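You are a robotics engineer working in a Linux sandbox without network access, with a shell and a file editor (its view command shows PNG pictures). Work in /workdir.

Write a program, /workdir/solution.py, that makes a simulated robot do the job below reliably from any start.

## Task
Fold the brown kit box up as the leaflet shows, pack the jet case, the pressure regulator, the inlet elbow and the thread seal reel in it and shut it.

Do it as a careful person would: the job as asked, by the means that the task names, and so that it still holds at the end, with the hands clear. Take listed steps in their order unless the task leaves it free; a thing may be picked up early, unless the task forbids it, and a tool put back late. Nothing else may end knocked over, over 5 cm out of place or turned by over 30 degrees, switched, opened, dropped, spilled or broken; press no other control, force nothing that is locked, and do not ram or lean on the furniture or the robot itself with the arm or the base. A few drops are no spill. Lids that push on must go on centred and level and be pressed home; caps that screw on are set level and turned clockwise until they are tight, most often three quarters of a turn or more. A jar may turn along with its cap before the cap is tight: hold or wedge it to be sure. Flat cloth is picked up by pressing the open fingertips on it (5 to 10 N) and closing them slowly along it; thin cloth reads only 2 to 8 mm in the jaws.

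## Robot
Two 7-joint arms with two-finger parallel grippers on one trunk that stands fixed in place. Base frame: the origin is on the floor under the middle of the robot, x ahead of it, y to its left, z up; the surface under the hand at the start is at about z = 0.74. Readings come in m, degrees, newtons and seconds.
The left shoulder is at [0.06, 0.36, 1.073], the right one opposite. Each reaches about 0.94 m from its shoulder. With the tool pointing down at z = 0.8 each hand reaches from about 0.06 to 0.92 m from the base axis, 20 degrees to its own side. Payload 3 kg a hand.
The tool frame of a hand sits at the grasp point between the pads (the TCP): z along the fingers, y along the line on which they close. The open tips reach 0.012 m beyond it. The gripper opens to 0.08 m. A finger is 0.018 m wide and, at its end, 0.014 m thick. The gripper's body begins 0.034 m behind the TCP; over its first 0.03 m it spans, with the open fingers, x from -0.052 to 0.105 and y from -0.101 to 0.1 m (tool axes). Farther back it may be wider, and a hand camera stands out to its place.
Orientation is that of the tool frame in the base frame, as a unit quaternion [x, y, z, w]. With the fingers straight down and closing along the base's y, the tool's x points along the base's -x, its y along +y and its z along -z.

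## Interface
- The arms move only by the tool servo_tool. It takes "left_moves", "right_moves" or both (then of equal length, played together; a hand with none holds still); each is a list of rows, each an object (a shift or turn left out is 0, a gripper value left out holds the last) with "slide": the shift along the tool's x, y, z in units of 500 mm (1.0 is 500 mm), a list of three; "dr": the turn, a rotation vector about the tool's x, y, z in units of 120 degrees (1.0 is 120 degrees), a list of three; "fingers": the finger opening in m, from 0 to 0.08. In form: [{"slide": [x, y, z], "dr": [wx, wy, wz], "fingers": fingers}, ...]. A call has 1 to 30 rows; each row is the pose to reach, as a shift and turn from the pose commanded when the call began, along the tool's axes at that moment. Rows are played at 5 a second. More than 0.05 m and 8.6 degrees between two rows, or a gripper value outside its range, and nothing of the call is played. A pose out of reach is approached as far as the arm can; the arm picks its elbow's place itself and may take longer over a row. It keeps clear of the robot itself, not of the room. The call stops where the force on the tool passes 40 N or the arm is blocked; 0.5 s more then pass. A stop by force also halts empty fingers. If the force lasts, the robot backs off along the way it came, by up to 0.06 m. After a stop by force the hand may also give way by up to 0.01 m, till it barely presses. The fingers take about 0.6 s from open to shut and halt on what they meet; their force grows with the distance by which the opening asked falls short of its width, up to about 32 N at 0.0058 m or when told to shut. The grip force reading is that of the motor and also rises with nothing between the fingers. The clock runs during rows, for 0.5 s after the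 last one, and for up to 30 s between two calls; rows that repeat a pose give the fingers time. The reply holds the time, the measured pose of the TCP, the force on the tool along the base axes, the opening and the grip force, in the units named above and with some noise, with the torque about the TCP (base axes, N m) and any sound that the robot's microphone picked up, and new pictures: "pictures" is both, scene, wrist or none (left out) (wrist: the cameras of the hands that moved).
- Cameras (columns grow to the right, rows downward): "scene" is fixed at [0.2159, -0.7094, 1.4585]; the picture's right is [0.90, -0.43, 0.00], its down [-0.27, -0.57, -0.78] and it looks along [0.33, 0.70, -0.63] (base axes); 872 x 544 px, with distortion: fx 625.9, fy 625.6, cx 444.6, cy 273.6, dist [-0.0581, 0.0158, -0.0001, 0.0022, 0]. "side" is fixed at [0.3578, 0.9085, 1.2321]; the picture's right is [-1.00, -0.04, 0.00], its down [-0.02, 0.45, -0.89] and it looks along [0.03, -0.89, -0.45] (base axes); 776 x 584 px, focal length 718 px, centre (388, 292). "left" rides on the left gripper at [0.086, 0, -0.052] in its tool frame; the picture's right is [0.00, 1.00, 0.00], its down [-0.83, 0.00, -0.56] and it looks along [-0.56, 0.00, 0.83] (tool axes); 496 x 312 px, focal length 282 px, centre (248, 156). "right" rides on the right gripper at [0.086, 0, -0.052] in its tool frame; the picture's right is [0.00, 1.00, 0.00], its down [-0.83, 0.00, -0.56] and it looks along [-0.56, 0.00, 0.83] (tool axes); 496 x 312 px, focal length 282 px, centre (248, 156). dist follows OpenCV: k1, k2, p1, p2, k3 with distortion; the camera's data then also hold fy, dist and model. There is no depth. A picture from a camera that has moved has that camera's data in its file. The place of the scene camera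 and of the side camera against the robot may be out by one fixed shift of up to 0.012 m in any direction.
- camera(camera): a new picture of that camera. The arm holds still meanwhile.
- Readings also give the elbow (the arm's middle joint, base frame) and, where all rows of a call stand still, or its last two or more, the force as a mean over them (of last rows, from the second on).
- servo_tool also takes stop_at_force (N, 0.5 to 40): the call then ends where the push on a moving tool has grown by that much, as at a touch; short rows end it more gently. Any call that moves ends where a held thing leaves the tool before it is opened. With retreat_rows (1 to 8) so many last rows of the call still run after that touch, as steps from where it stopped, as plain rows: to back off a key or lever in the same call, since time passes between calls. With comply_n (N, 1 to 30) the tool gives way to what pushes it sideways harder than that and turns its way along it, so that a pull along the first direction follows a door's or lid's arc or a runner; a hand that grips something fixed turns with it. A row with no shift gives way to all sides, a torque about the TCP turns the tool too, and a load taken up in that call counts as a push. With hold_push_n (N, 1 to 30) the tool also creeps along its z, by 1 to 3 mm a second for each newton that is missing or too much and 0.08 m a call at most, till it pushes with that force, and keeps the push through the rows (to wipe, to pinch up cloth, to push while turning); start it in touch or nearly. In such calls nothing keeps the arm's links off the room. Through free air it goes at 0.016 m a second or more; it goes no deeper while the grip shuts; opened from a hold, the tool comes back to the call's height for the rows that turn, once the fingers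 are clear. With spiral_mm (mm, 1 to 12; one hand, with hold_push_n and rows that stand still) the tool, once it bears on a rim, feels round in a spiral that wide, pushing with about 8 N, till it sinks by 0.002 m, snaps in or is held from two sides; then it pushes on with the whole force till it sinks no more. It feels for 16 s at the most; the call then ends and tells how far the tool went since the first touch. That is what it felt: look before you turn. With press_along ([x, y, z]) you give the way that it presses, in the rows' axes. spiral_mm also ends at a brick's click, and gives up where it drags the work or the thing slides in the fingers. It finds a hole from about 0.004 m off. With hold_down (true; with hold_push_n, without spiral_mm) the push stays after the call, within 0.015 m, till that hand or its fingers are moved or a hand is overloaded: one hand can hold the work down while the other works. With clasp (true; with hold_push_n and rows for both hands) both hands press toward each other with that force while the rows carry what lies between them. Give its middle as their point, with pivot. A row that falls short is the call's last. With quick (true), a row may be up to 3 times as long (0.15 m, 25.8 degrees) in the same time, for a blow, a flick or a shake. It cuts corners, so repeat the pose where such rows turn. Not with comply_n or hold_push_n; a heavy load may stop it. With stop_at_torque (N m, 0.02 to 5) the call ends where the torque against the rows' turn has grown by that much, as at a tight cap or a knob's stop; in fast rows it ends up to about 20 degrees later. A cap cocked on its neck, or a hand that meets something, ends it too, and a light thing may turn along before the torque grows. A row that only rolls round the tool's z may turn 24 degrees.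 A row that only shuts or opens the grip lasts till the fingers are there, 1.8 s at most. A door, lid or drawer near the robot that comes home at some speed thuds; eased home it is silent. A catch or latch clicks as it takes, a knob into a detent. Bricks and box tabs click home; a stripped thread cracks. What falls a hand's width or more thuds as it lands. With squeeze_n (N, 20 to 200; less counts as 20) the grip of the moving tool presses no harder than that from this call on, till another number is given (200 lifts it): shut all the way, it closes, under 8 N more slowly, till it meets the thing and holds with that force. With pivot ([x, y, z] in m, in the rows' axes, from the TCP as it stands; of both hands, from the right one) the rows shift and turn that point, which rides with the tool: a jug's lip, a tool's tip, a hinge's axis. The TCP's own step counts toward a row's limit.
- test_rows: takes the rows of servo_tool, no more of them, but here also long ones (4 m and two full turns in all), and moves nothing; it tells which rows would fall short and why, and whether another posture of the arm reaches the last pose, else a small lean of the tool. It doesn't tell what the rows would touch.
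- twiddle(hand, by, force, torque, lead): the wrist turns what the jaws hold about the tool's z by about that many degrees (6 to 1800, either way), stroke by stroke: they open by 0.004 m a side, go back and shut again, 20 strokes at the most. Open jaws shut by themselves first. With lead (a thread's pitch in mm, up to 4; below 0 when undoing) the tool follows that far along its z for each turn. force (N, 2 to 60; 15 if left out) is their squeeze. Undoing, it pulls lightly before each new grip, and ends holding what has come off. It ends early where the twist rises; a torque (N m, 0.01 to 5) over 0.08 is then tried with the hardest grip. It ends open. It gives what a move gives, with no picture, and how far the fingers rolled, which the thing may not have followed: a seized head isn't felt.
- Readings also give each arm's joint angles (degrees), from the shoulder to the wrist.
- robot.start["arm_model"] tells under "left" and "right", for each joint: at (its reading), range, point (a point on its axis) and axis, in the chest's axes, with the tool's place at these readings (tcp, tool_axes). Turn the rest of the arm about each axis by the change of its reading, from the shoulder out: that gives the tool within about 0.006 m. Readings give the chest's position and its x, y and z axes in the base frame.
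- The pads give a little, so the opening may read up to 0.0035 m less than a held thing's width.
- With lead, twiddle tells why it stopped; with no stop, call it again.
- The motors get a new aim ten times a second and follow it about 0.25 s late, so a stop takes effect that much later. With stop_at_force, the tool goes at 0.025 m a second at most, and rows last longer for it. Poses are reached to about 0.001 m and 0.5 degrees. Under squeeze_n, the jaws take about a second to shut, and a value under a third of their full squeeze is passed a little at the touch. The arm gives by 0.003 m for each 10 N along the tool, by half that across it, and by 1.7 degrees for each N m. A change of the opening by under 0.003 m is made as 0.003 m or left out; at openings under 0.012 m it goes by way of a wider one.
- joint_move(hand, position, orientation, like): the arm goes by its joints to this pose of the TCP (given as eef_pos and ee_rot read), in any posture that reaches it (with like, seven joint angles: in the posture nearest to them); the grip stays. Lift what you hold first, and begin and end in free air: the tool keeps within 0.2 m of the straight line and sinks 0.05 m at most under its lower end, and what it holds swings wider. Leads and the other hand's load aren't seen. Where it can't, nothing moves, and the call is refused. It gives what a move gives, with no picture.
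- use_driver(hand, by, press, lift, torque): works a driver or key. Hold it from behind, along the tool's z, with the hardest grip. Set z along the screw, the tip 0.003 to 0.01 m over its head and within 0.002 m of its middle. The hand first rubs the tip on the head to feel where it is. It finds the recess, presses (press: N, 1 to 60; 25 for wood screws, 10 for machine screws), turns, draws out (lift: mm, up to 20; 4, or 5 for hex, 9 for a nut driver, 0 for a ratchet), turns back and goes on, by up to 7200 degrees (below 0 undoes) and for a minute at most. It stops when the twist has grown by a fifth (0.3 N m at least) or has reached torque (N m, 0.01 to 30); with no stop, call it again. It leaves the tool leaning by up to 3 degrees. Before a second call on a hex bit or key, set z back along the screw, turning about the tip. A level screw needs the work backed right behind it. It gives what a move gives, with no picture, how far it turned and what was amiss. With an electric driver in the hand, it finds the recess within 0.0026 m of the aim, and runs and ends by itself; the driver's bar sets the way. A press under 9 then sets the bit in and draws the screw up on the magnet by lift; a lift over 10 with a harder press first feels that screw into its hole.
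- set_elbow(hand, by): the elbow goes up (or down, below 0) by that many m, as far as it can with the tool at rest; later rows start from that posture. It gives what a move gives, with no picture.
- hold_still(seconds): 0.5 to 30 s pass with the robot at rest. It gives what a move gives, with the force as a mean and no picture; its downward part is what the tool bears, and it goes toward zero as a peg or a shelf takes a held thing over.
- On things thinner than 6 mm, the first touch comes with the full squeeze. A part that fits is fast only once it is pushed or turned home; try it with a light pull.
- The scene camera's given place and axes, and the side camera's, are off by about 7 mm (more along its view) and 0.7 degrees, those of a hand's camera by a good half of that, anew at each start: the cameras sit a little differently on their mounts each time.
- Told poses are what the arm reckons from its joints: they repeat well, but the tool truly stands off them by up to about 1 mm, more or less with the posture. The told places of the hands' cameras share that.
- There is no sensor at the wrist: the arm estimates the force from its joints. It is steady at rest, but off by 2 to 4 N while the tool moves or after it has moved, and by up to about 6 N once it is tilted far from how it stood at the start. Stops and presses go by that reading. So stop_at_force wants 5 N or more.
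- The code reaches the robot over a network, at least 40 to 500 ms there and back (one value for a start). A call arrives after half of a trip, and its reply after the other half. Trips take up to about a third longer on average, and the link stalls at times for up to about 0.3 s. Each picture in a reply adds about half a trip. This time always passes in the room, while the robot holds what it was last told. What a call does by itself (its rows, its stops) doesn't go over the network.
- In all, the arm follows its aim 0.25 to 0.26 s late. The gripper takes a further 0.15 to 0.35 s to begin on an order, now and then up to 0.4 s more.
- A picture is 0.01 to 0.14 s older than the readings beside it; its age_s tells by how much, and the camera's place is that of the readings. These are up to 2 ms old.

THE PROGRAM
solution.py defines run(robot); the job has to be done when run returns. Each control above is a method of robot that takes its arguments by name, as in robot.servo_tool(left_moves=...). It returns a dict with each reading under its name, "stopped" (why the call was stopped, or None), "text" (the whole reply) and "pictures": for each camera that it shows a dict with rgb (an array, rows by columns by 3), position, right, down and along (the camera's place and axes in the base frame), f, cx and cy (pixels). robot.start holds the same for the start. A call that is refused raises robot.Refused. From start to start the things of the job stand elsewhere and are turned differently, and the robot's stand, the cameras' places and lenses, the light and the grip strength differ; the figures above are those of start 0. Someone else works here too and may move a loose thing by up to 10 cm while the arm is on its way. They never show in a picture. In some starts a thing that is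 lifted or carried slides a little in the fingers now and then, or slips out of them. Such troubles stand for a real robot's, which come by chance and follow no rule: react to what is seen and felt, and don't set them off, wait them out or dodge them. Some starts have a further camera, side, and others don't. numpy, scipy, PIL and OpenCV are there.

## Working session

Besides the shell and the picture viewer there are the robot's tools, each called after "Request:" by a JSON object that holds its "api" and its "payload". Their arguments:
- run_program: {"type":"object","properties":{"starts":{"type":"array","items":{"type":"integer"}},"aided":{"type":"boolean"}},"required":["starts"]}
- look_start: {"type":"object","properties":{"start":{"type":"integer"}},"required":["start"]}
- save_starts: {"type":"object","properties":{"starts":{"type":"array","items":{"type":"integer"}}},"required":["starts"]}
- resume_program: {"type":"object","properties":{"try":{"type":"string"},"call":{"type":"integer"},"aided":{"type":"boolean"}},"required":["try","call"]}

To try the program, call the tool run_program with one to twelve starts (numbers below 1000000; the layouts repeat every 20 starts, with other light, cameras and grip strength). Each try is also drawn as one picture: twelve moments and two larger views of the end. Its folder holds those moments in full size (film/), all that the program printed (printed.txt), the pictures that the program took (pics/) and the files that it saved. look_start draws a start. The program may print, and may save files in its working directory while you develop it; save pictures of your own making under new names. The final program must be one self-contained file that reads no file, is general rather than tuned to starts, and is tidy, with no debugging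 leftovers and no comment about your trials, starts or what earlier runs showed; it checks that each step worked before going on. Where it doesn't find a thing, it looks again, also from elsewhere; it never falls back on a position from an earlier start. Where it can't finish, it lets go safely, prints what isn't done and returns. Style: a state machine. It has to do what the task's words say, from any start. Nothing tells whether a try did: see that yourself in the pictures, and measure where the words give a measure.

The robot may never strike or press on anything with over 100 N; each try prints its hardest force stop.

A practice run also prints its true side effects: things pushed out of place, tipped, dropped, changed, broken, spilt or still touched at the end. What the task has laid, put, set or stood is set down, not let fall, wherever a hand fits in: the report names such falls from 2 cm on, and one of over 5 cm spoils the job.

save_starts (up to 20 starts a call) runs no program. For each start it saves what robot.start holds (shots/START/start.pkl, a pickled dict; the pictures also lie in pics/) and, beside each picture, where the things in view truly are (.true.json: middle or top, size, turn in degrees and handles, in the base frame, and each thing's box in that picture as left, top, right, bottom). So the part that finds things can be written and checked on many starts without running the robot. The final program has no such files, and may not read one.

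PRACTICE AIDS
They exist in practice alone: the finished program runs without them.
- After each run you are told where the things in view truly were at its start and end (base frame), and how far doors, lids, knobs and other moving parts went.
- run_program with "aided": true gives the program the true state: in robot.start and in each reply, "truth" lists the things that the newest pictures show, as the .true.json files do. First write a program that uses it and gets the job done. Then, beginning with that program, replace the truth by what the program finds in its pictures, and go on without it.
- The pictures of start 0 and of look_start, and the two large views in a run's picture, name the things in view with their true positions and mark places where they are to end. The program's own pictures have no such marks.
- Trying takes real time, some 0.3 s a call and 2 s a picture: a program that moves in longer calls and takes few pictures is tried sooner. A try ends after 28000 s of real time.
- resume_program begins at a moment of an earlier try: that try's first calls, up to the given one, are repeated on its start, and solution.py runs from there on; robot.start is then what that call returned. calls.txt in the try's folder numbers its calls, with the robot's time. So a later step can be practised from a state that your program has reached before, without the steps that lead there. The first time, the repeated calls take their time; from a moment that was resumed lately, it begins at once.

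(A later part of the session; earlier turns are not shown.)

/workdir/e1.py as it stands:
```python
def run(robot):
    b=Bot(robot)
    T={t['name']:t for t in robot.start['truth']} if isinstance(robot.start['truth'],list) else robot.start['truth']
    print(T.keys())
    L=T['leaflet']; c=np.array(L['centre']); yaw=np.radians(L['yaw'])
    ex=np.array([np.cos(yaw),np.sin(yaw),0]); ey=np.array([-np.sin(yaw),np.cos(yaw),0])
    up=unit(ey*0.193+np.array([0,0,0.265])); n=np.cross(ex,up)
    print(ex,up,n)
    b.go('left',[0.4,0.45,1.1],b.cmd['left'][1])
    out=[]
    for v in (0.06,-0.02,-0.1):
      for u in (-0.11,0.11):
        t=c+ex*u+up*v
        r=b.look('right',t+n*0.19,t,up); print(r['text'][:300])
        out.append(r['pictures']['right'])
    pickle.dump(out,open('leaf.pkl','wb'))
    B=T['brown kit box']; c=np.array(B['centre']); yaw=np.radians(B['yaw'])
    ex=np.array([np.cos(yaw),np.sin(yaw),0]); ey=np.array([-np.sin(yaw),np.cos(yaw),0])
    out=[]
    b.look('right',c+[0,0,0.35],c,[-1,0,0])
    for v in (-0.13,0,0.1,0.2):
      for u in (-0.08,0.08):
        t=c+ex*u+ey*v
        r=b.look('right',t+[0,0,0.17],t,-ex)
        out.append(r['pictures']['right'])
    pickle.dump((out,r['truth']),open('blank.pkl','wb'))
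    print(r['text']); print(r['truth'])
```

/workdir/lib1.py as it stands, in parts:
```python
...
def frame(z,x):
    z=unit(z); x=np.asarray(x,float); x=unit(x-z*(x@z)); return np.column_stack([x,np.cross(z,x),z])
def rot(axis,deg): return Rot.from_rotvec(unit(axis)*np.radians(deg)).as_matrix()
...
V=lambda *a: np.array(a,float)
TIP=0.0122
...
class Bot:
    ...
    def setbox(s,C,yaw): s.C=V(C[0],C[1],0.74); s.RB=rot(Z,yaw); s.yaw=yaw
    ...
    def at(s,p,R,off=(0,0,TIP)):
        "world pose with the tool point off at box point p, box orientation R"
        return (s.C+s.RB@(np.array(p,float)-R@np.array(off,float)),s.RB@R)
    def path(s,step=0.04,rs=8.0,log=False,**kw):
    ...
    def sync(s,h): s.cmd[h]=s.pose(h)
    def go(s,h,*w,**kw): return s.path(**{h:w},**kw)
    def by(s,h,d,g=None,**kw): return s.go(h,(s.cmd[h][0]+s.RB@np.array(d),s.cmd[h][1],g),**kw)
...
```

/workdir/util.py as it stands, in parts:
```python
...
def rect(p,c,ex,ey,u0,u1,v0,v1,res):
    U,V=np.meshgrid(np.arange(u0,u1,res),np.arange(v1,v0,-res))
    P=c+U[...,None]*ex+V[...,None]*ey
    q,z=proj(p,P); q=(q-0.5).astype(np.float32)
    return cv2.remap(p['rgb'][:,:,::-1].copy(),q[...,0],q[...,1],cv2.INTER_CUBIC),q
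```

```bash
cd /workdir && for f in f10 f11 f12 util kin; do echo "#### $f"; cat $f.py; done
```

```text
#### f10
DOWN=frame(-Z,-X)
def lidpt(T,BW,s,n=0):
    return V(0,0.078+0.051*cs(BW)[0]+s*cs(T)[0]-n*cs(T)[1],0.001+0.051*cs(BW)[1]+s*cs(T)[1]+n*cs(T)[0])
def lift(b,h,hinge,out,L,cam,name,w=0.08,a1=50):
    hinge=V(*hinge); out=V(*out)
    R=rot(np.cross(Z,out),np.degrees(0.0025/w))@frame(-Z,cam)
    sg=np.sign(R[:,1]@out); off=(0,w/2*sg,TIP)
    P=lambda u,z,st=0.04: b.at(hinge+out*u+Z*(z+0.0005),R,off)+(w,st)
    r=L-0.005
    b.go(h,P(L+0.007,0.09),P(L+0.007,0.01)); b.sync(h)
    for k in range(3):
        b.go(h,P(L+0.007,0.003,0.01),P(L+0.007,-0.001,0.001),P(r+0.001,-0.001,0.002),*[P(r*cs(a)[0],r*cs(a)[1],0.01) for a in np.linspace(0,a1,int(a1/5)+1)],log=True)
        A=b.see('s',(h,))
        if A.get(name,0)>30: break
        b.go(h,P(L+0.007,0.04))
    return P
def run(robot):
    b=Bot(robot); b.setbox((0.559,-0.032),21); h='left'
    RR=rot(X,40)@frame(-Z,Y); off=(-0.0088,0,TIP)
    print(b.last['left_joint angles'],b.last['right_joint angles'])
    b.go('right',b.at((0,-0.15,0.17),DOWN)); b.go(h,b.at((0,0.27,0.2),DOWN)); print(b.last['left_joint angles'])
    try: home(b,h,b.at((0,0.27,0.2),DOWN))
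    except robot.Refused as e: print(e)
    b.go('right',b.at((0,0.12,0.13),RR))
    hold(b,'right',(-0.01,0.155,0.002),RR,off,0.009)
    P=lift(b,'left',(0.05,0.2762,0),(0,1,0),0.043,-X,'FL',0.06,45)
    b.go(h,*[P(r*cs(a)[0],r*cs(a)[1],0.01) for a,r in ((50,0.039),(58,0.0395),(66,0.04),(75,0.04))],log=True); b.see('75',('left',))
    b.go(h,P(0.02,0.05,0.01),P(0.05,0.04,0.02),P(0.05,0.012,0.02)); b.see('let',('left',))
    b.go(h,*[P(0.043*cs(a)[0],0.043*cs(a)[1]-0.012+0.001,0.01) for a in (30,40,50,60,70,80,90)],log=True); b.see('hook',('left',))
    def G(T,t,g,n=0.03,st=0.02,ds=0.0):
        return b.at(lidpt(T,T,0.1472+ds)+rot(X,t)@V(0,0,n)+0.05*X,rot(X,t)@DOWN,(0,0,0))+(g,st)
    b.go(h,P(0.001,0.02),G(0,0,0.03,st=0.02)); b.go(h,G(0,0,0.0),log=True); b.see('pinch',('left',))
    if b.last['left_gripper_width']<0.001: return
    b.by('right',[0,0,0.1]); b.go('right',b.at((0,-0.15,0.2),frame(-Z,Y))); home(b,'right',b.at((0,-0.15,0.2),frame(-Z,-Y)),(20,20,5,120,0,40,-80))
    hold(b,'right',(0,-0.076,0.053),rot(X,38)@frame(-Z,-Y),(0.0088,0,TIP),0.008)
    b.go(h,*[G(T,t,0.0,ds=0.002) for T,t in ((10,5),(20,5),(30,5),(40,5),(50,10),(60,10),(70,10),(80,10),(88,10))],log=True); b.wait(1); b.see(88,('scene','side'))
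    b.go(h,*[G(T,t,0.0,ds=0.001) for T,t in ((75,10),(60,15),(45,30),(30,45))],log=True); b.wait(1); b.see(30,('scene','side'))
    b.go(h,G(30,10,0.0),G(30,0,0.0)); b.go(h,G(30,0,0.05)); b.go(h,G(30,0,0.05,0.09)); b.see('rel',('scene','side'))
    def Q(T,BW,s,p,st=0.015,d=0):
        return b.at(lidpt(T,BW,s,d-0.001),rot(X,-p)@frame(-Z,Y),(-0.0088,0,TIP))+(0.07,st)
    b.go(h,b.at((0,0.33,0.22),frame(-Z,Y))+(0.07,),Q(20,20,0.22,45,0.04),Q(20,20,0.14,45,0.02)); b.see('under',('scene',))
    b.go(h,*[Q(T,T,s,p) for T,s,p in ((35,0.135,45),(50,0.13,45))],log=True); A=b.see('50',('scene','side'))
    if A.get('LID',0)>25: return
    b.go(h,*[Q(T,T,s,45) for T,s in ((65,0.125),(80,0.115),(88,0.09),(92,0.065))],log=True); b.see('90',('scene','side'))
    b.go(h,*[Q(T,90,0.055,p) for T,p in ((102,45),(110,45),(120,45),(130,40))],log=True); b.see(130,('scene','side'))
    H=lambda y,z,p=15,st=0.01: b.at((0,y,z),rot(X,p)@frame(-Z,-Y),(-0.0088,0,TIP))+(0.08,st)
    b.by('right',[0,0,0.012]); b.go('right',H(-0.125,0.07,30,0.03),H(-0.125,0.062))
    b.go(h,*[Q(T,90,0.055,p,0.006) for T,p in ((140,40),(150,38),(156,38))],log=True); b.see(156,('scene','right'))
#### f11
DOWN=frame(-Z,-X)
def lidpt(T,BW,s,n=0):
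    return V(0,0.078+0.051*cs(BW)[0]+s*cs(T)[0]-n*cs(T)[1],0.001+0.051*cs(BW)[1]+s*cs(T)[1]+n*cs(T)[0])
def run(robot):
    b=Bot(robot); b.setbox((0.564,-0.031),21)
    b.by('right',[0,0,0.1]); b.go('right',b.at((0,-0.25,0.2),frame(-Z,-Y))); b.go('left',b.at((0,0.35,0.22),DOWN))
    W=lambda x,y,z,yaw,g=None,st=0.04: (V(x,y,0.74+z+TIP),rot(Z,yaw)@DOWN,g,st)
    for h,c,yaw,w,slot in (('right',(0.357,-0.238),70,0.036,(-0.042,-0.028)),('right',(0.691,-0.398),-10,0.04,(0.04,-0.028)),('left',(0.355,0.31),-20,0.042,(-0.04,0.028)),('left',(0.546,0.339),20,0.05,(0.035,0.026))):
        b.go(h,W(*c,0.16,yaw,0.07)); b.go(h,W(*c,0.08,yaw)); b.see('item',(h,))
        b.go(h,W(*c,0.008,yaw)); b.grip(h,0.0,log=True); b.go(h,W(*c,0.2,yaw)); b.wait(1); print(b.F(h))
        b.go(h,b.at((*slot,0.2),DOWN),b.at((*slot,0.03),DOWN),b.at((*slot,0.0115),DOWN)+(None,0.006),log=True); b.grip(h,w+0.008); b.by(h,[0,0,0.12]); b.see('placed',(h,))
        if slot[0]>0: b.go(h,b.at((0,-0.25 if h=='right' else 0.2,0.22),DOWN))
    h='left'; b.see('packed',('scene',),upd=True)
    b.go('right',b.at((0,-0.15,0.2),frame(-Z,-Y)))
    hold(b,'right',(0,-0.076,0.053),rot(X,38)@frame(-Z,-Y),(0.0088,0,TIP),0.008)
    def Q(T,BW,s,p,st=0.015,d=0):
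        return b.at(lidpt(T,BW,s,d-0.001),rot(X,-p)@frame(-Z,Y),(-0.0088,0,TIP))+(0.07,st)
    b.go(h,b.at((0,0.33,0.22),frame(-Z,Y))+(0.07,),Q(20,20,0.22,45,0.04),Q(20,20,0.14,45,0.02)); b.see('under',('scene',))
    b.go(h,*[Q(T,T,s,p) for T,s,p in ((35,0.135,45),(50,0.13,45))],log=True); A=b.see('50',('scene','side'))
    if A.get('LID',0)>25: return
    b.go(h,*[Q(T,T,s,45) for T,s in ((65,0.125),(80,0.115),(88,0.09),(92,0.075))],log=True); b.see('90',('scene','side'))
    b.go(h,*[Q(T,90,0.07,p) for T,p in ((102,45),(110,45),(120,45),(134,40))],log=True); b.see(134,('scene','side'))
#### f12
DOWN=frame(-Z,-X)
def lidpt(T,BW,s,n=0):
    return V(0,0.078+0.051*cs(BW)[0]+s*cs(T)[0]-n*cs(T)[1],0.001+0.051*cs(BW)[1]+s*cs(T)[1]+n*cs(T)[0])
def run(robot):
    b=Bot(robot); b.setbox((0.563,-0.032),20); h='left'
    def Q(T,BW,s,p,st=0.015,d=0):
        return b.at(lidpt(T,BW,s,d-0.001),rot(X,-p)@frame(-Z,Y),(-0.0088,0,TIP))+(0.07,st)
    H=lambda y,z,p=15,st=0.01: b.at((0,y,z),rot(X,p)@frame(-Z,-Y),(-0.0088,0,TIP))+(0.08,st)
    b.by('right',[0,0,0.014]); b.go('right',H(-0.125,0.08,30,0.03),H(-0.125,0.08)); b.sync('right'); b.see('free',('scene',))
    b.go(h,*[Q(T,90,0.07,p,0.006) for T,p in ((140,40),(150,38),(157,38))],log=True); b.see(157,('scene','right'),upd=True)
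    b.go('right',H(-0.10,0.075),H(-0.091,0.073),H(-0.087,0.068),H(-0.082,0.064),log=True); b.see('t1',('scene','right'))
    b.go('right',H(-0.076,0.0615),H(-0.069,0.061),H(-0.063,0.061),log=True); b.see('t2',('scene','right'))
    b.path(left=[Q(163,90,0.07,38,0.003),Q(167,90,0.07,38,0.003)],right=[H(-0.065,0.061),H(-0.069,0.061)],log=True); b.see(167,('scene','right'))
    b.go('right',H(-0.1,0.075),H(-0.2,0.12,15,0.04)); b.see('away',('scene',))
    b.go(h,Q(172,90,0.07,25,0.004),Q(180,90,0.07,15,0.004),log=True); b.see('press',('scene','side'))
    b.by(h,[0,0,0.008],step=0.002); b.see('up',('scene',))
    b.by(h,[0,0,0.02],step=0.004); b.see('up',('scene',))
    b.by(h,[0,0.1,0.12],step=0.02); b.see('end',('scene','side')); b.wait(15); b.see('end',('scene','side'))
#### util
import pickle,cv2,numpy as np
def proj(p,P):
    d=P-p['position']; z=d@p['along']; x=d@p['right']/z; y=d@p['down']/z
    if 'dist' in p:
        k1,k2,p1,p2,k3=p['dist']; r2=x*x+y*y; k=1+k1*r2+k2*r2*r2+k3*r2**3
        x,y=x*k+2*p1*x*y+p2*(r2+2*x*x), y*k+p1*(r2+2*y*y)+2*p2*x*y
    return np.stack([p['cx']+p['f']*x,p['cy']+p.get('fy',p['f'])*y],-1),z
def rect(p,c,ex,ey,u0,u1,v0,v1,res):
    U,V=np.meshgrid(np.arange(u0,u1,res),np.arange(v1,v0,-res))
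    P=c+U[...,None]*ex+V[...,None]*ey
    q,z=proj(p,P); q=(q-0.5).astype(np.float32)
    return cv2.remap(p['rgb'][:,:,::-1].copy(),q[...,0],q[...,1],cv2.INTER_CUBIC),q
#### kin
import numpy as np, pickle
from scipy.spatial.transform import Rotation as Rot
M=pickle.load(open('/workdir/shots/13/start.pkl','rb'))['arm_model']
CH=np.array([0,0,1.0731])
def fk(h,q):
    m=M[h]; R=np.eye(3); t=np.zeros(3); pts=[]; ax=[]
    for a,p,q0,qi in zip(m['axis'],m['point'],m['at'],q):
        a=np.array(a)/np.linalg.norm(a); p=np.array(p)
        pts.append(R@p+t+CH); ax.append(R@a)
        Ri=Rot.from_rotvec(a*np.radians(qi-q0)).as_matrix()
        t=R@(p-Ri@p)+t; R=R@Ri
    return R@np.array(m['tcp'])+t+CH,R@np.array(m['tool_axes']).T,np.array(pts),np.array(ax)
def segd(a,b,c,d):
    s=np.linspace(0,1,41)[:,None]; A=a+s*(b-a); B=c+s*(d-c)
    D=np.linalg.norm(A[:,None]-B[None],axis=2); i,j=np.unravel_index(D.argmin(),D.shape); return D.min(),i/40,j/40
def chain(h,q):
    p,R,P,ax=fk(h,q)
    return {'upper':(P[1],P[2]),'fore':(P[3],P[4]),'wrist':(P[4],P[6]),'flange':(P[6],p-R[:,2]*0.1),'hand':(p-R[:,2]*0.1,p)}
def gap(ql,qr):
    L=chain('left',ql); Rr=chain('right',qr)
    return sorted((round(segd(*a,*b)[0],3),n,m,segd(*a,*b)[1:]) for n,a in L.items() for m,b in Rr.items())
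if __name__=='__main__':
    np.set_printoptions(precision=3,suppress=True)
    qr=[12.5, 34.9, 5.2, 112.7, 52.2, 49.6, 44.8]
    print(fk('right',qr)[2],fk('right',qr)[0])
    for ql in ([18.6, 31.5, 23.3, 99.3, -30.9, 99.6, 73.3],[13.6, 16.8, 23.1, 123.7, 10.5, 24.5, 46.8]):
        print(fk('left',ql)[2],fk('left',ql)[0]); print(gap(ql,qr)[:5])
```

View /workdir/start0/pics/000_scene.png

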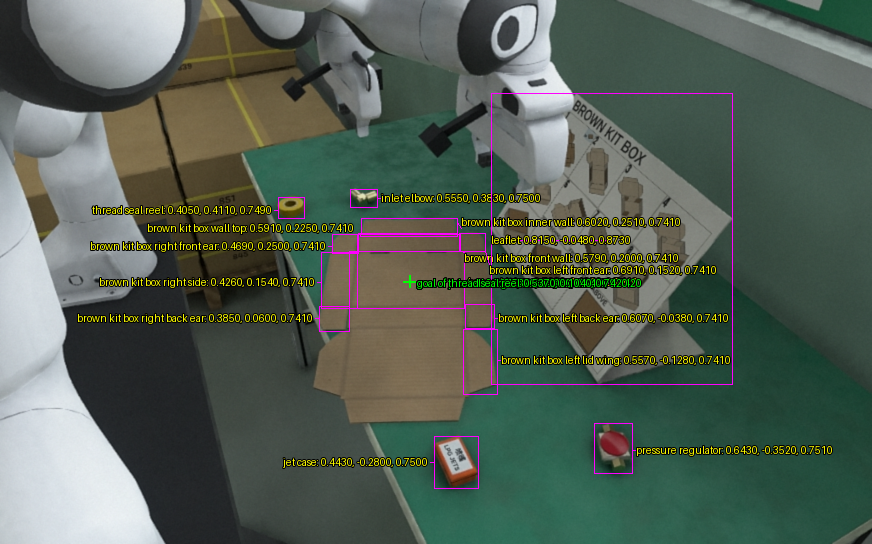

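View /workdir/tmp/leaf.png

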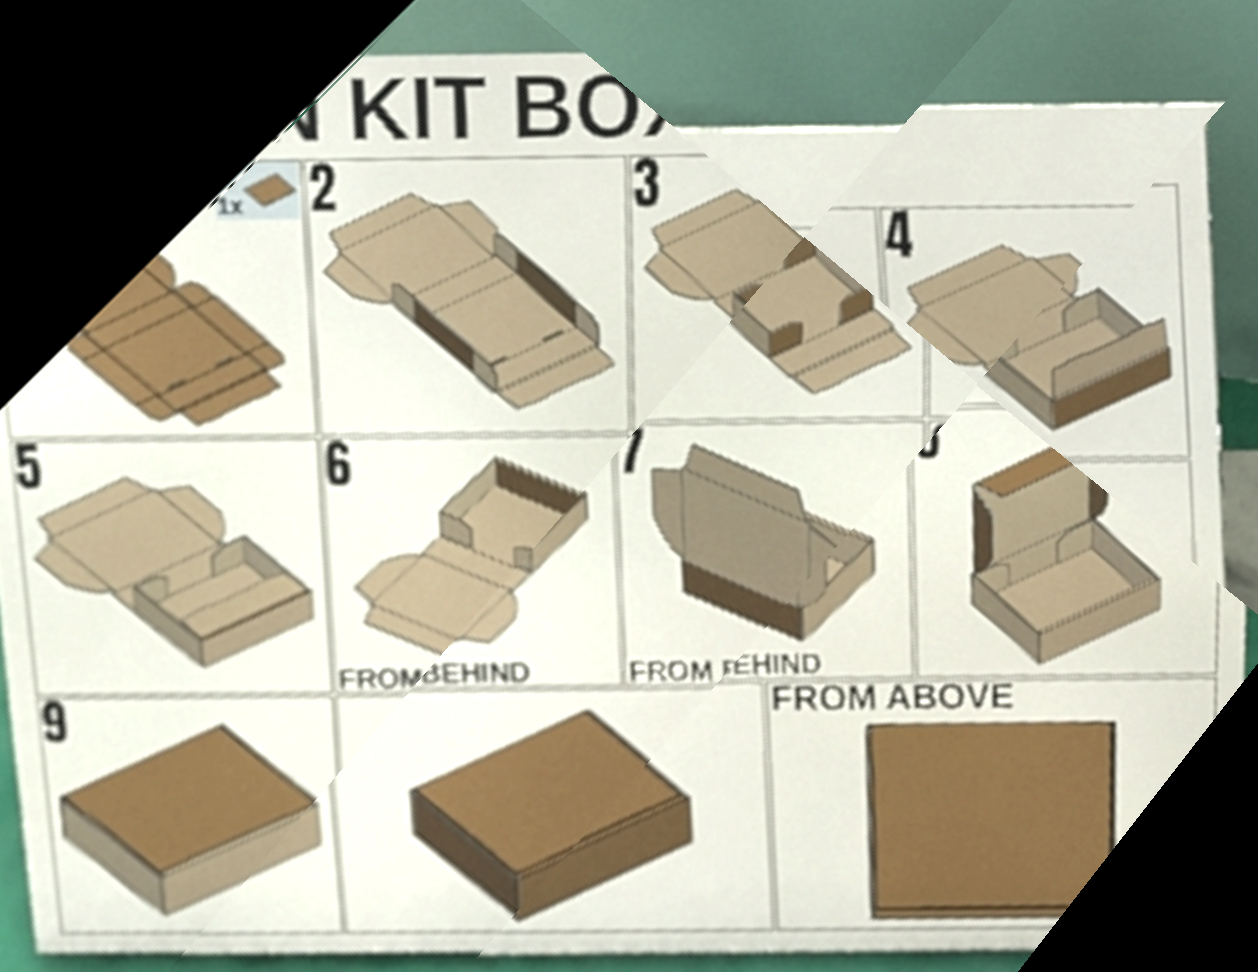

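```bash
cd /workdir && cat mont.py; ls shots/3 shots/3/pics; python3 -c "
import json;d=json.load(open('shots/3/pics/000_scene.true.json'));print(json.dumps(d)[:3000])"; ls runs | tail -5; ls runs/040_start13 runs/040_start13/film; nproc; python3 -c "import cv2;print(cv2.__version__)"
```

```text
import sys,glob,cv2,numpy as np
# mont.py pattern cols scale [x0 y0 x1 y1]
import os
d=sorted(glob.glob('runs/*'))[-1] if not os.environ.get('RUN') else glob.glob('runs/'+os.environ['RUN']+'*')[0]
f=sum([sorted(glob.glob(d+'/'+p)) for p in sys.argv[1].split(',')],[]); cols=int(sys.argv[2]); sc=float(sys.argv[3])
if os.environ.get('SEL'): f=eval('f['+os.environ['SEL']+']') if ':' in os.environ['SEL'] else [f[int(i)] for i in os.environ['SEL'].split(',')]
a=[]
for n in f:
    im=cv2.imread(n)
    if len(sys.argv)>4: x0,y0,x1,y1=map(int,sys.argv[4:8]); im=im[y0:y1,x0:x1]
    im=cv2.resize(im,None,fx=sc,fy=sc,interpolation=cv2.INTER_AREA if sc<1 else cv2.INTER_CUBIC)
    if a: im=cv2.resize(im,a[0].shape[1::-1])
    cv2.putText(im,n.split('/')[-1][:-4],(3,12),0,0.4,(0,255,255)); a.append(im)
while len(a)%cols: a.append(a[0]*0)
cv2.imwrite('tmp/a.png',np.vstack([np.hstack(a[i:i+cols]) for i in range(0,len(a),cols)]))
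shots/3:
pics
start.pkl

shots/3/pics:
000_left.json
000_left.png
000_left.true.json
000_right.json
000_right.png
000_right.true.json
000_scene.json
000_scene.png
000_scene.true.json
000_side.json
000_side.png
000_side.true.json
{"time_s": 0.0, "things": [{"name": "brown kit box", "centre": [0.452, -0.16, 0.741], "size": [0.192, 0.156, 0.002], "yaw": -12.0, "tilt": 0, "foot_top_z": [0.74, 0.742], "box": [353, 298, 500, 399]}, {"name": "jet case", "centre": [0.412, -0.441, 0.75], "size": [0.06, 0.036, 0.02], "yaw": -152.0, "tilt": 0, "foot_top_z": [0.74, 0.76], "box": [515, 441, 554, 490]}, {"name": "brown kit box inside", "top": [0.452, -0.159, 0.742], "size": [0.166, 0.121], "yaw": -12.0}, {"name": "pressure regulator", "centre": [0.648, -0.521, 0.751], "size": [0.066, 0.04, 0.022], "yaw": -42.0, "tilt": 0, "foot_top_z": [0.74, 0.762], "box": [660, 395, 710, 423]}, {"name": "inlet elbow", "centre": [0.393, 0.168, 0.75], "size": [0.042, 0.042, 0.021], "yaw": 80.0, "tilt": 0, "foot_top_z": [0.74, 0.761], "box": [282, 251, 307, 274]}, {"name": "thread seal reel", "centre": [0.458, 0.314, 0.749], "size": [0.052, 0.049, 0.018], "yaw": 142.0, "tilt": 0, "foot_top_z": [0.74, 0.758], "box": [272, 209, 298, 230]}, {"name": "brown kit box lid", "centre": [0.494, 0.038, 0.741], "moves": "turns", "axis": [0.98, -0.21, 0.0], "pivot": [0.478, -0.034, 0.741], "now": 0.0, "shut_open": [90.0, 0.0], "box": [315, 242, 438, 316]}, {"name": "brown kit box right lid wing", "centre": [0.604, 0.018, 0.741], "handles": [[0.621, 0.027, 0.741]], "moves": "turns", "axis": [-0.21, -0.98, 0.0], "pivot": [0.584, 0.019, 0.741], "now": 0.0, "shut_open": [90.0, 0.0], "box": [405, 241, 445, 281]}, {"name": "brown kit box lid flap", "centre": [0.513, 0.131, 0.741], "handles": [[0.516, 0.144, 0.741]], "moves":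 "turns", "axis": [0.98, -0.21, 0.0], "pivot": [0.509, 0.11, 0.741], "now": 0.0, "shut_open": [90.0, 0.0], "box": [316, 234, 400, 269]}, {"name": "brown kit box back wall", "centre": [0.473, -0.059, 0.741], "moves": "turns", "axis": [0.98, -0.21, 0.0], "pivot": [0.468, -0.084, 0.741], "now": -0.0, "shut_open": [90.0, 0.0], "box": [342, 282, 453, 335]}, {"name": "brown kit box left lid wing", "centre": [0.385, 0.064, 0.741], "handles": [[0.372, 0.079, 0.741]], "moves": "turns", "axis": [0.21, 0.98, 0.0], "pivot": [0.403, 0.057, 0.741], "now": 0.0, "shut_open": [90.0, 0.0], "box": [297, 271, 343, 316]}, {"name": "brown kit box right back ear", "centre": [0.592, -0.085, 0.741], "handles": [[0.592, -0.063, 0.741]], "moves": "turns", "axis": [0.98, -0.21, 0.0], "pivot": [0.587, -0.112, 0.741], "now": 0.0, "shut_open": [90.0, 0.0], "box": [440, 275, 477, 298]}, {"name": "leaflet", "centre": [0.754, -0.083, 0.873], "size": [0.42, 0.193, 0.265], "yaw": -87.0, "tilt": 0, "foot_top_z": [0.74, 1.005], "box": [411, 119, 656, 327]}, {"name": "brown kit box inner wall", "centre": [0.419, -0.316, 0.741], "handles": [[0.415, -0.333, 0.741]], "moves": "turns", "axis": [-0.98, 0.21, 0.0], "pivot": [0.424, -0.292, 0.741], "now": -0.0, "shut_open": [90.0, 0.0], "box": [410, 376, 536, 448]}, {"name": "brown kit box left back ear", "centre": [0.354, -0.034, 0.741], "handles": [[0.369, -0.016, 0.741]], "moves": "turns", "ax
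036_start13
037_start13
038_start13
039_start13
040_start13
runs/040_start13:
calls.txt
film
film.png
pics
printed.txt
solution.py

runs/040_start13/film:
00_350s.png
01_370s.png
02_411s.png
03_433s.png
04_450s.png
05_452s.png
06_455s.png
07_457s.png
08_461s.png
09_462s.png
10_480s.png
11_481s.png
2
4.12.0
```

```bash
cd /workdir && cat > lay.py <<'E'
import json,glob,pickle,numpy as np,cv2
from util import *
def truth(s):
    T={}
    for f in sorted(glob.glob(f'shots/{s}/pics/*.true.json')):
        for t in json.load(open(f))['things']: T.setdefault(t['name'],t)
    return T
half=[(0,-.183),(.036,-.183),(.036,-.186),(.069,-.186),(.069,-.183),(.09,-.183),(.09,-.135),(.096,-.133),(.146,-.133),(.146,.133),(.096,.133),(.0917,.135),(.12,.155),(.134,.18),(.134,.255),(.0917,.271),(.086,.2762),(.074,.319),(0,.319)]
OUT=np.array(half+[(-x,y) for x,y in half[::-1]])
def R2(a): a=np.radians(a); return np.array([[np.cos(a),-np.sin(a)],[np.sin(a),np.cos(a)]])
if __name__=='__main__':
  ims=[]
  for s in range(20):
    S=pickle.load(open(f'shots/{s}/start.pkl','rb')); T=truth(s); res=0.004
    im,_=rect(S['pictures']['scene'],np.array([0,0,.741]),np.array([0,-1.,0]),np.array([1.,0,0]),-.65,.75,.1,1.1,res)
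    px=lambda P: np.int32(np.c_[(-P[:,1]+.65)/res,(1.1-P[:,0])/res])
    B=T['brown kit box']; cv2.polylines(im,[px(OUT@R2(B['yaw']).T+B['centre'][:2])],True,(0,255,255))
    for n in ('leaflet','jet case','pressure regulator','inlet elbow','thread seal reel'):
        if n in T:
            t=T[n]; c=np.array([(-1,-1),(1,-1),(1,1),(-1,1)])*np.array(t['size'][:2])/2
            cv2.polylines(im,[px(c@R2(t['yaw']).T+t['centre'][:2])],True,(255,0,255))
    cv2.putText(im,f"{s} {B['centre'][:2]} {B['yaw']}",(3,12),0,0.4,(0,255,255))
    for x in (.3,.5,.7): cv2.circle(im,tuple(px(np.array([[x,0]]))[0].tolist()),2,(0,0,255),-1)
    ims.append(im)
  cv2.imwrite('tmp/a.png',np.vstack([np.hstack(ims[i:i+4]) for i in range(0,20,4)]))
E
python3 lay.py
```

```text
(no output)
```

View /workdir/tmp/a.png

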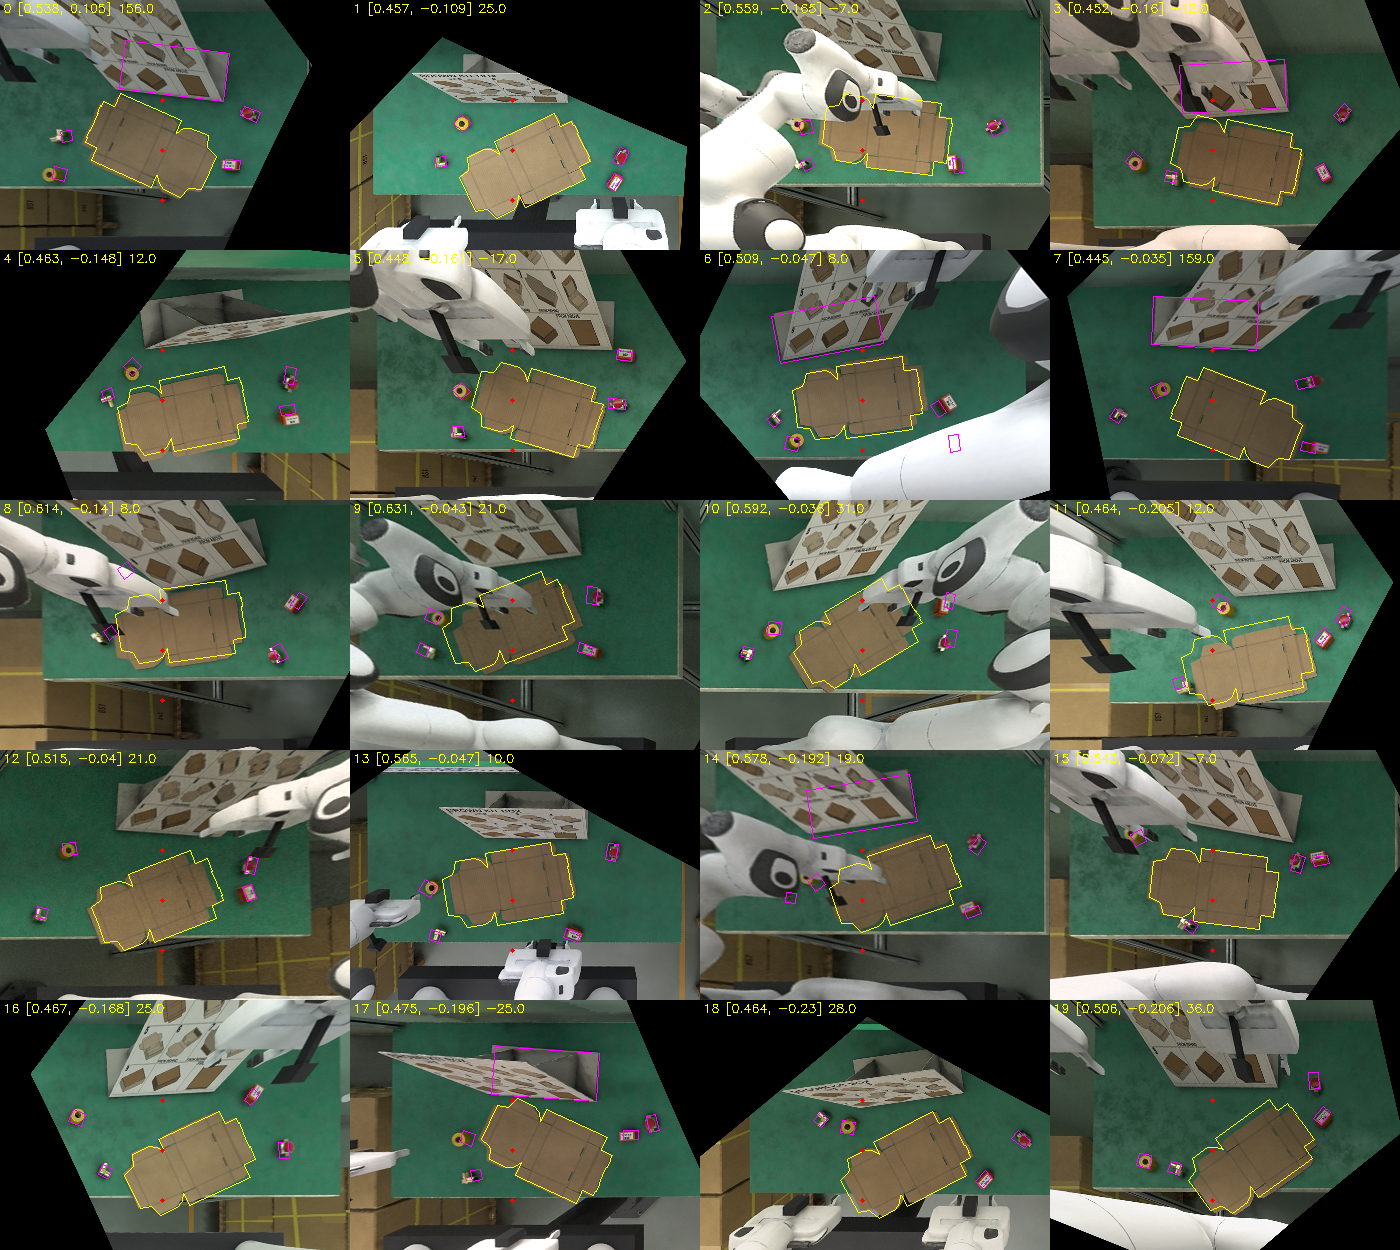

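```bash
cd /workdir; ls runs/018*/pics | head -50 | tr '\n' ' '; ls runs/021*/pics | tr '\n' ' '; python3 - <<'E'
import sys; sys.path.insert(0,'.')
from lay import *
T=truth(3); B=T['brown kit box']
import numpy as np
acc={}
for s in range(20):
    T=truth(s); B=T['brown kit box']
    for n,t in T.items():
        if 'pivot' in t:
            p=R2(-B['yaw'])@(np.array(t['pivot'][:2])-B['centre'][:2]); c=R2(-B['yaw'])@(np.array(t['centre'][:2])-B['centre'][:2])
            acc.setdefault(n,[]).append([*p,*c])
for n,v in acc.items(): print(n,len(v),np.mean(v,0).round(4))
E
```

```text
056_scene.json 056_scene.png 057_scene.json 057_scene.png 066_right.json 066_right.png 068_right.json 068_right.png 071_right.json 071_right.png 073_right.json 073_right.png 079_right.json 079_right.png 084_right.json 084_right.png 086_right.json 086_right.png 089_right.json 089_right.png 091_right.json 091_right.png 097_right.json 097_right.png 098_scene.json 098_scene.png 109_left.json 109_left.png 111_left.json 111_left.png 114_left.json 114_left.png 116_left.json 116_left.png 122_left.json 122_left.png 126_left.json 126_left.png 129_left.json 129_left.png 131_left.json 131_left.png 133_left.json 133_left.png 139_left.json 139_left.png 143_scene.json 143_scene.png 144_side.json 144_side.png 146_side.json 146_side.png 147_scene.json 147_scene.png 155_right.json 155_right.png 157_right.json 157_right.png 159_right.json 159_right.png 163_right.json 163_right.png 167_right.json 167_right.png 172_right.json 172_right.png brown kit box right front ear 4 [ 0.122  -0.0752  0.1211 -0.1049]
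brown kit box wall top 20 [-0.000e+00 -1.286e-01 -1.000e-04 -1.316e-01]
brown kit box front wall 18 [-0.0002 -0.078  -0.     -0.1036]
brown kit box inner wall 19 [-2.000e-04 -1.344e-01 -1.000e-04 -1.593e-01]
brown kit box right side 5 [ 0.0961 -0.      0.1215  0.    ]
brown kit box left lid wing 11 [-0.0927  0.2024 -0.1122  0.2055]
brown kit box left back ear 6 [-0.1224  0.0749 -0.1217  0.1028]
brown kit box left front ear 16 [-0.1222 -0.0751 -0.1215 -0.1043]
brown kit box right back ear 16 [0.122  0.0752 0.1213 0.1029]
brown kit box right lid wing 18 [0.0921 0.2028 0.1117 0.2058]
brown kit box lid 18 [-2.000e-04  1.287e-01  0.000e+00  2.025e-01]
brown kit box back wall 17 [-0.000e+00  7.810e-02 -1.000e-04  1.035e-01]
brown kit box lid flap 16 [-2.000e-04  2.762e-01 -2.000e-04  2.973e-01]
brown kit box left side 10 [-0.0962  0.0003 -0.1216  0.0002]
```

```bash
cd /workdir && python3 - <<'E'
import glob,cv2,numpy as np
f=[]
for r,idx in (('016',[0,2,5]),('018',[0,2,4]),('021',[0,1,2]),('024',[0,3,4]),('025',[0,1,3]),('040',[0,1,3])):
    g=sorted(glob.glob(f'runs/{r}*/pics/*_right.png')); f+=[g[min(i,len(g)-1)] for i in idx]
a=[]
for n in f:
    im=cv2.imread(n); cv2.putText(im,n[5:8]+n.split('/')[-1][:-4],(3,12),0,0.4,(0,255,255)); a.append(im)
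cv2.imwrite('tmp/a.png',np.vstack([np.hstack(a[i:i+3]) for i in range(0,18,3)]))
E
```

```text
(no output)
```

View /workdir/tmp/a.png

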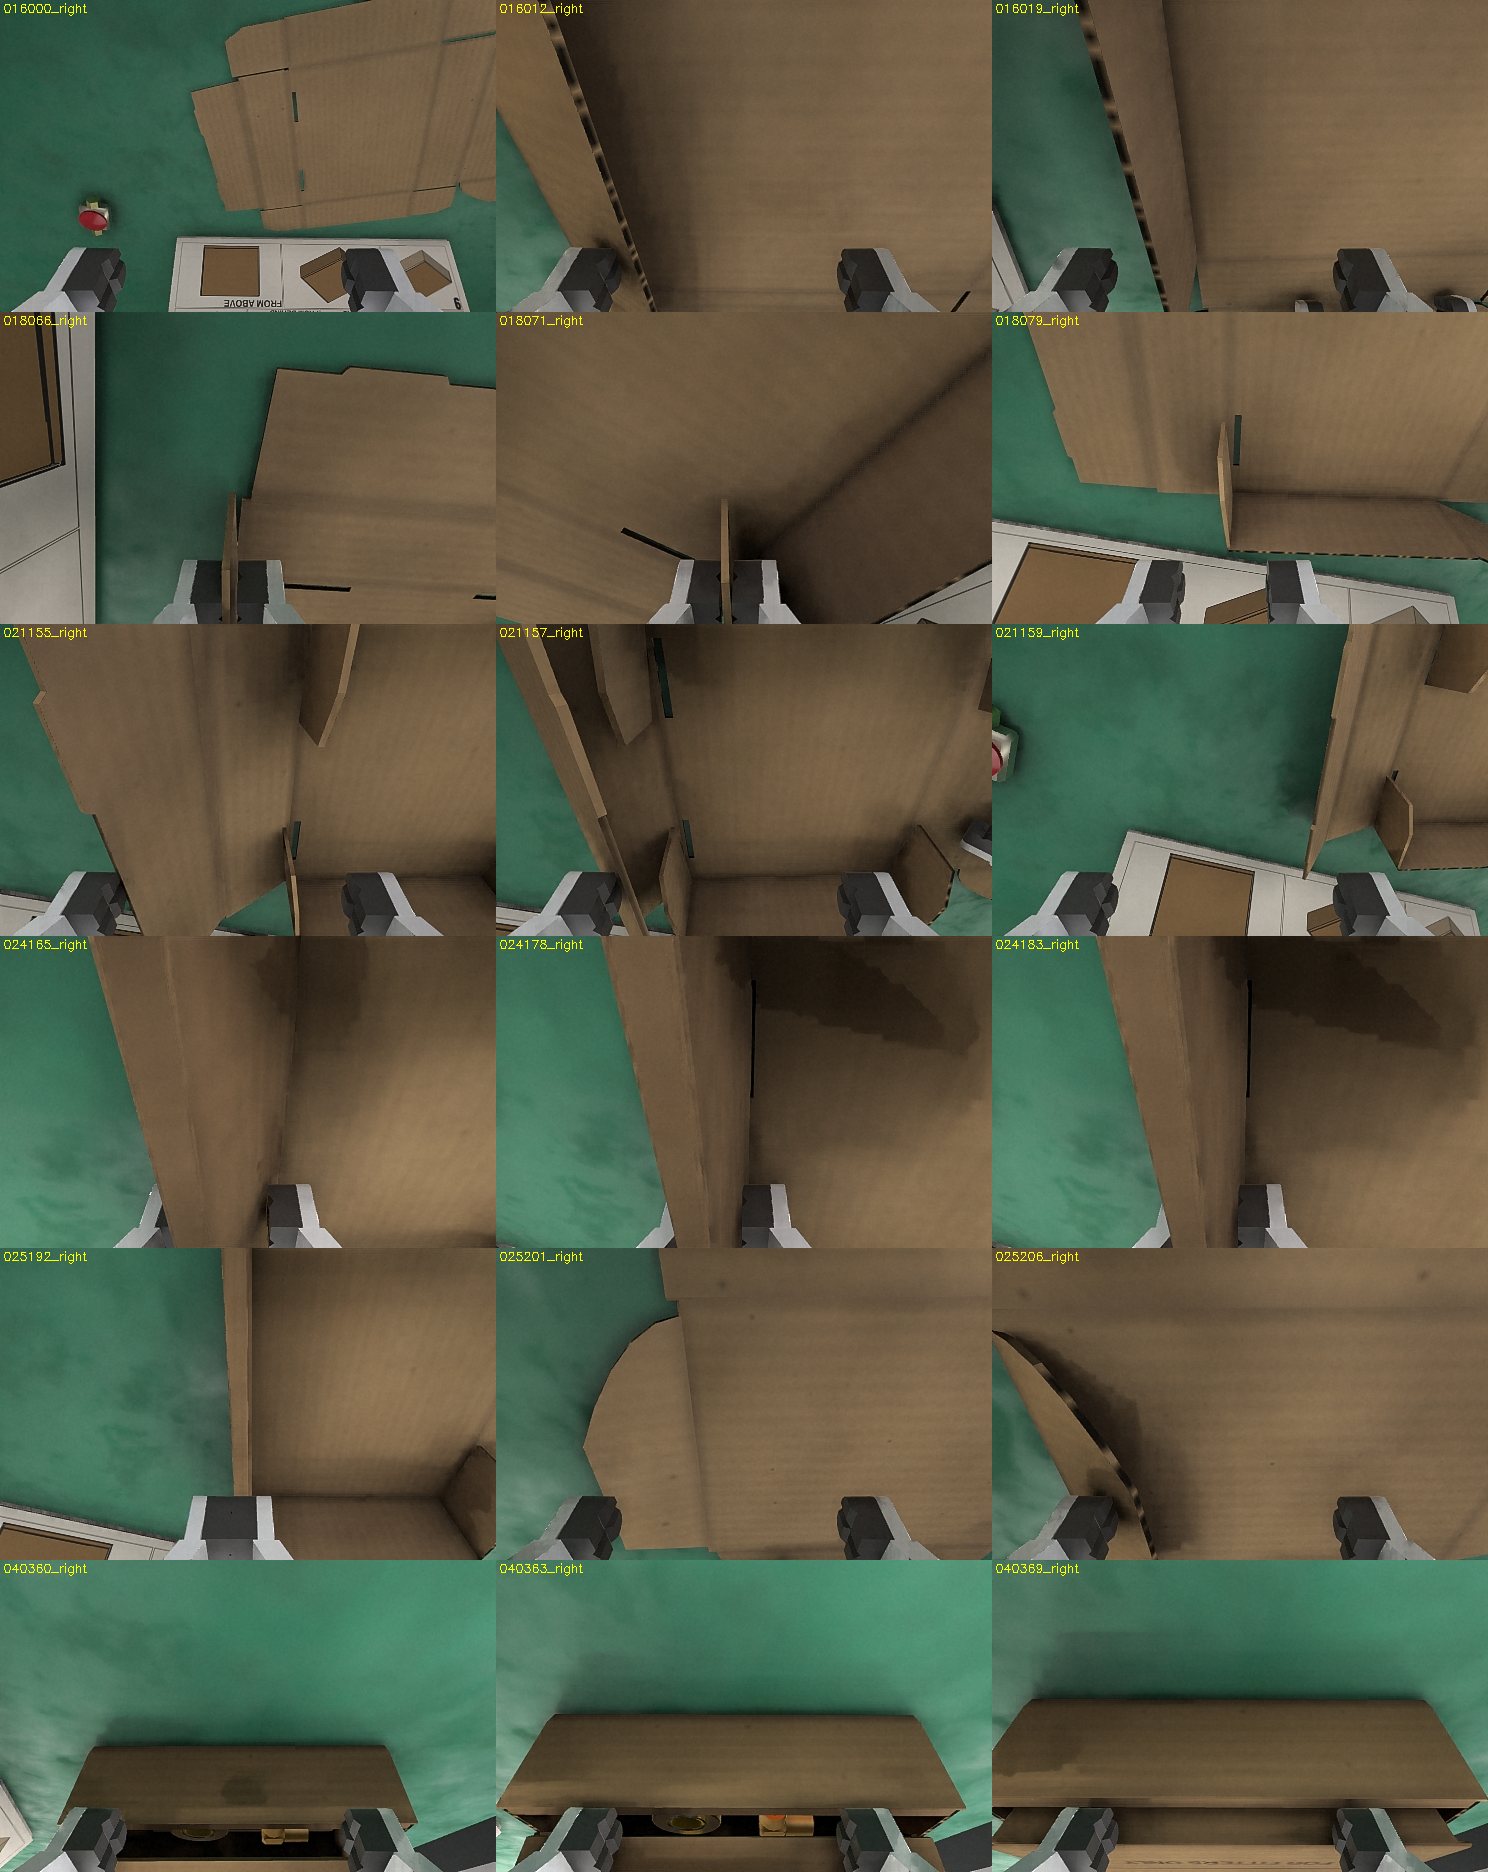

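```bash
cd /workdir && cat > f13.py <<'E'
import pickle
DOWN=frame(-Z,-X)
def run(robot):
    b=Bot(robot); LOG=[]; T={}
    def keep(tag,r):
        for t in r.get('truth',[]): T[t['name']]=t
        for h in('left','right'):
            if h in r['pictures']: LOG.append(dict(tag=tag,hand=h,pic=r['pictures'][h],pos=r[h+'_eef_pos'],rot=r[h+'_ee_rot'],truth=dict(T),q=r[h+'_joint angles']))
        print(tag,round(r['clock'],1),r['left_joint angles'],r['right_joint angles'])
        pickle.dump(LOG,open('log.pkl','wb'))
    keep('start',robot.start)
    for tag,t,x,z in (('A',30,0.50,1.17),('B',8,0.52,1.15)):
        R=rot(Y,t)@DOWN
        b.path(left=[(V(x,0.3,z),R,0.0)],right=[(V(x,-0.3,z),R,0.0)],step=0.05,rs=8.5,pictures='wrist'); keep(tag,b.last)
    B=T['brown kit box']; b.setbox(B['centre'],B['yaw']); m=1 if abs(B['yaw'])<90 else -1
    fh,bh=('right','left') if m>0 else ('left','right')
    L=T.get('leaflet'); cx=L['centre'][0]-0.0965-0.245 if L else B['centre'][0]
    R0=DOWN if m>0 else rot(Z,180)@DOWN
    b.go(bh,(V(0.5,0.45*m,1.05),DOWN,0.08),step=0.05)
    b.go(fh,b.at((0,0.03,0.12),R0)+(0.08,),b.at((0,0.03,0.01),R0),step=0.05); b.sync(fh)
    b.go(fh,b.at((0,0.03,0.004),R0)+(None,0.003),b.at((0,0.03,0.0),R0)+(None,0.001),b.at((0,0.03,-0.003),R0)+(None,0.002),log=True)
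    b.setbox((cx,-0.06*m),0 if m>0 else 180)
    b.go(fh,b.at((0,0.03,-0.003),R0),step=0.015,rs=4,log=True)
    b.by(fh,[0,0,0.15],pictures='wrist'); keep('dragged',b.last); print('want',cx,-0.06*m,'from',B['centre'],B['yaw'],'got',T['brown kit box']['centre'],T['brown kit box']['yaw'])
    for tag,cam,y,z in (('own',1,0.22,0.2),('own2',1,0.2,0.08),('down',0,0.22,0.2),('other',-1,0.25,0.14)):
        w={}
        for h,s in (('left',1),('right',-1)):
            R=frame(-Z,-X if cam==0 else Y*s*cam)
            w[h]=[(V(cx-(0.08 if cam==0 else 0),s*y,0.74+z+TIP),R,0.08)]
        b.path(**w,step=0.05,rs=8.5,pictures='wrist'); keep(tag,b.last)
E
cat lib1.py f13.py > solution.py
```

```text
(no output)
```

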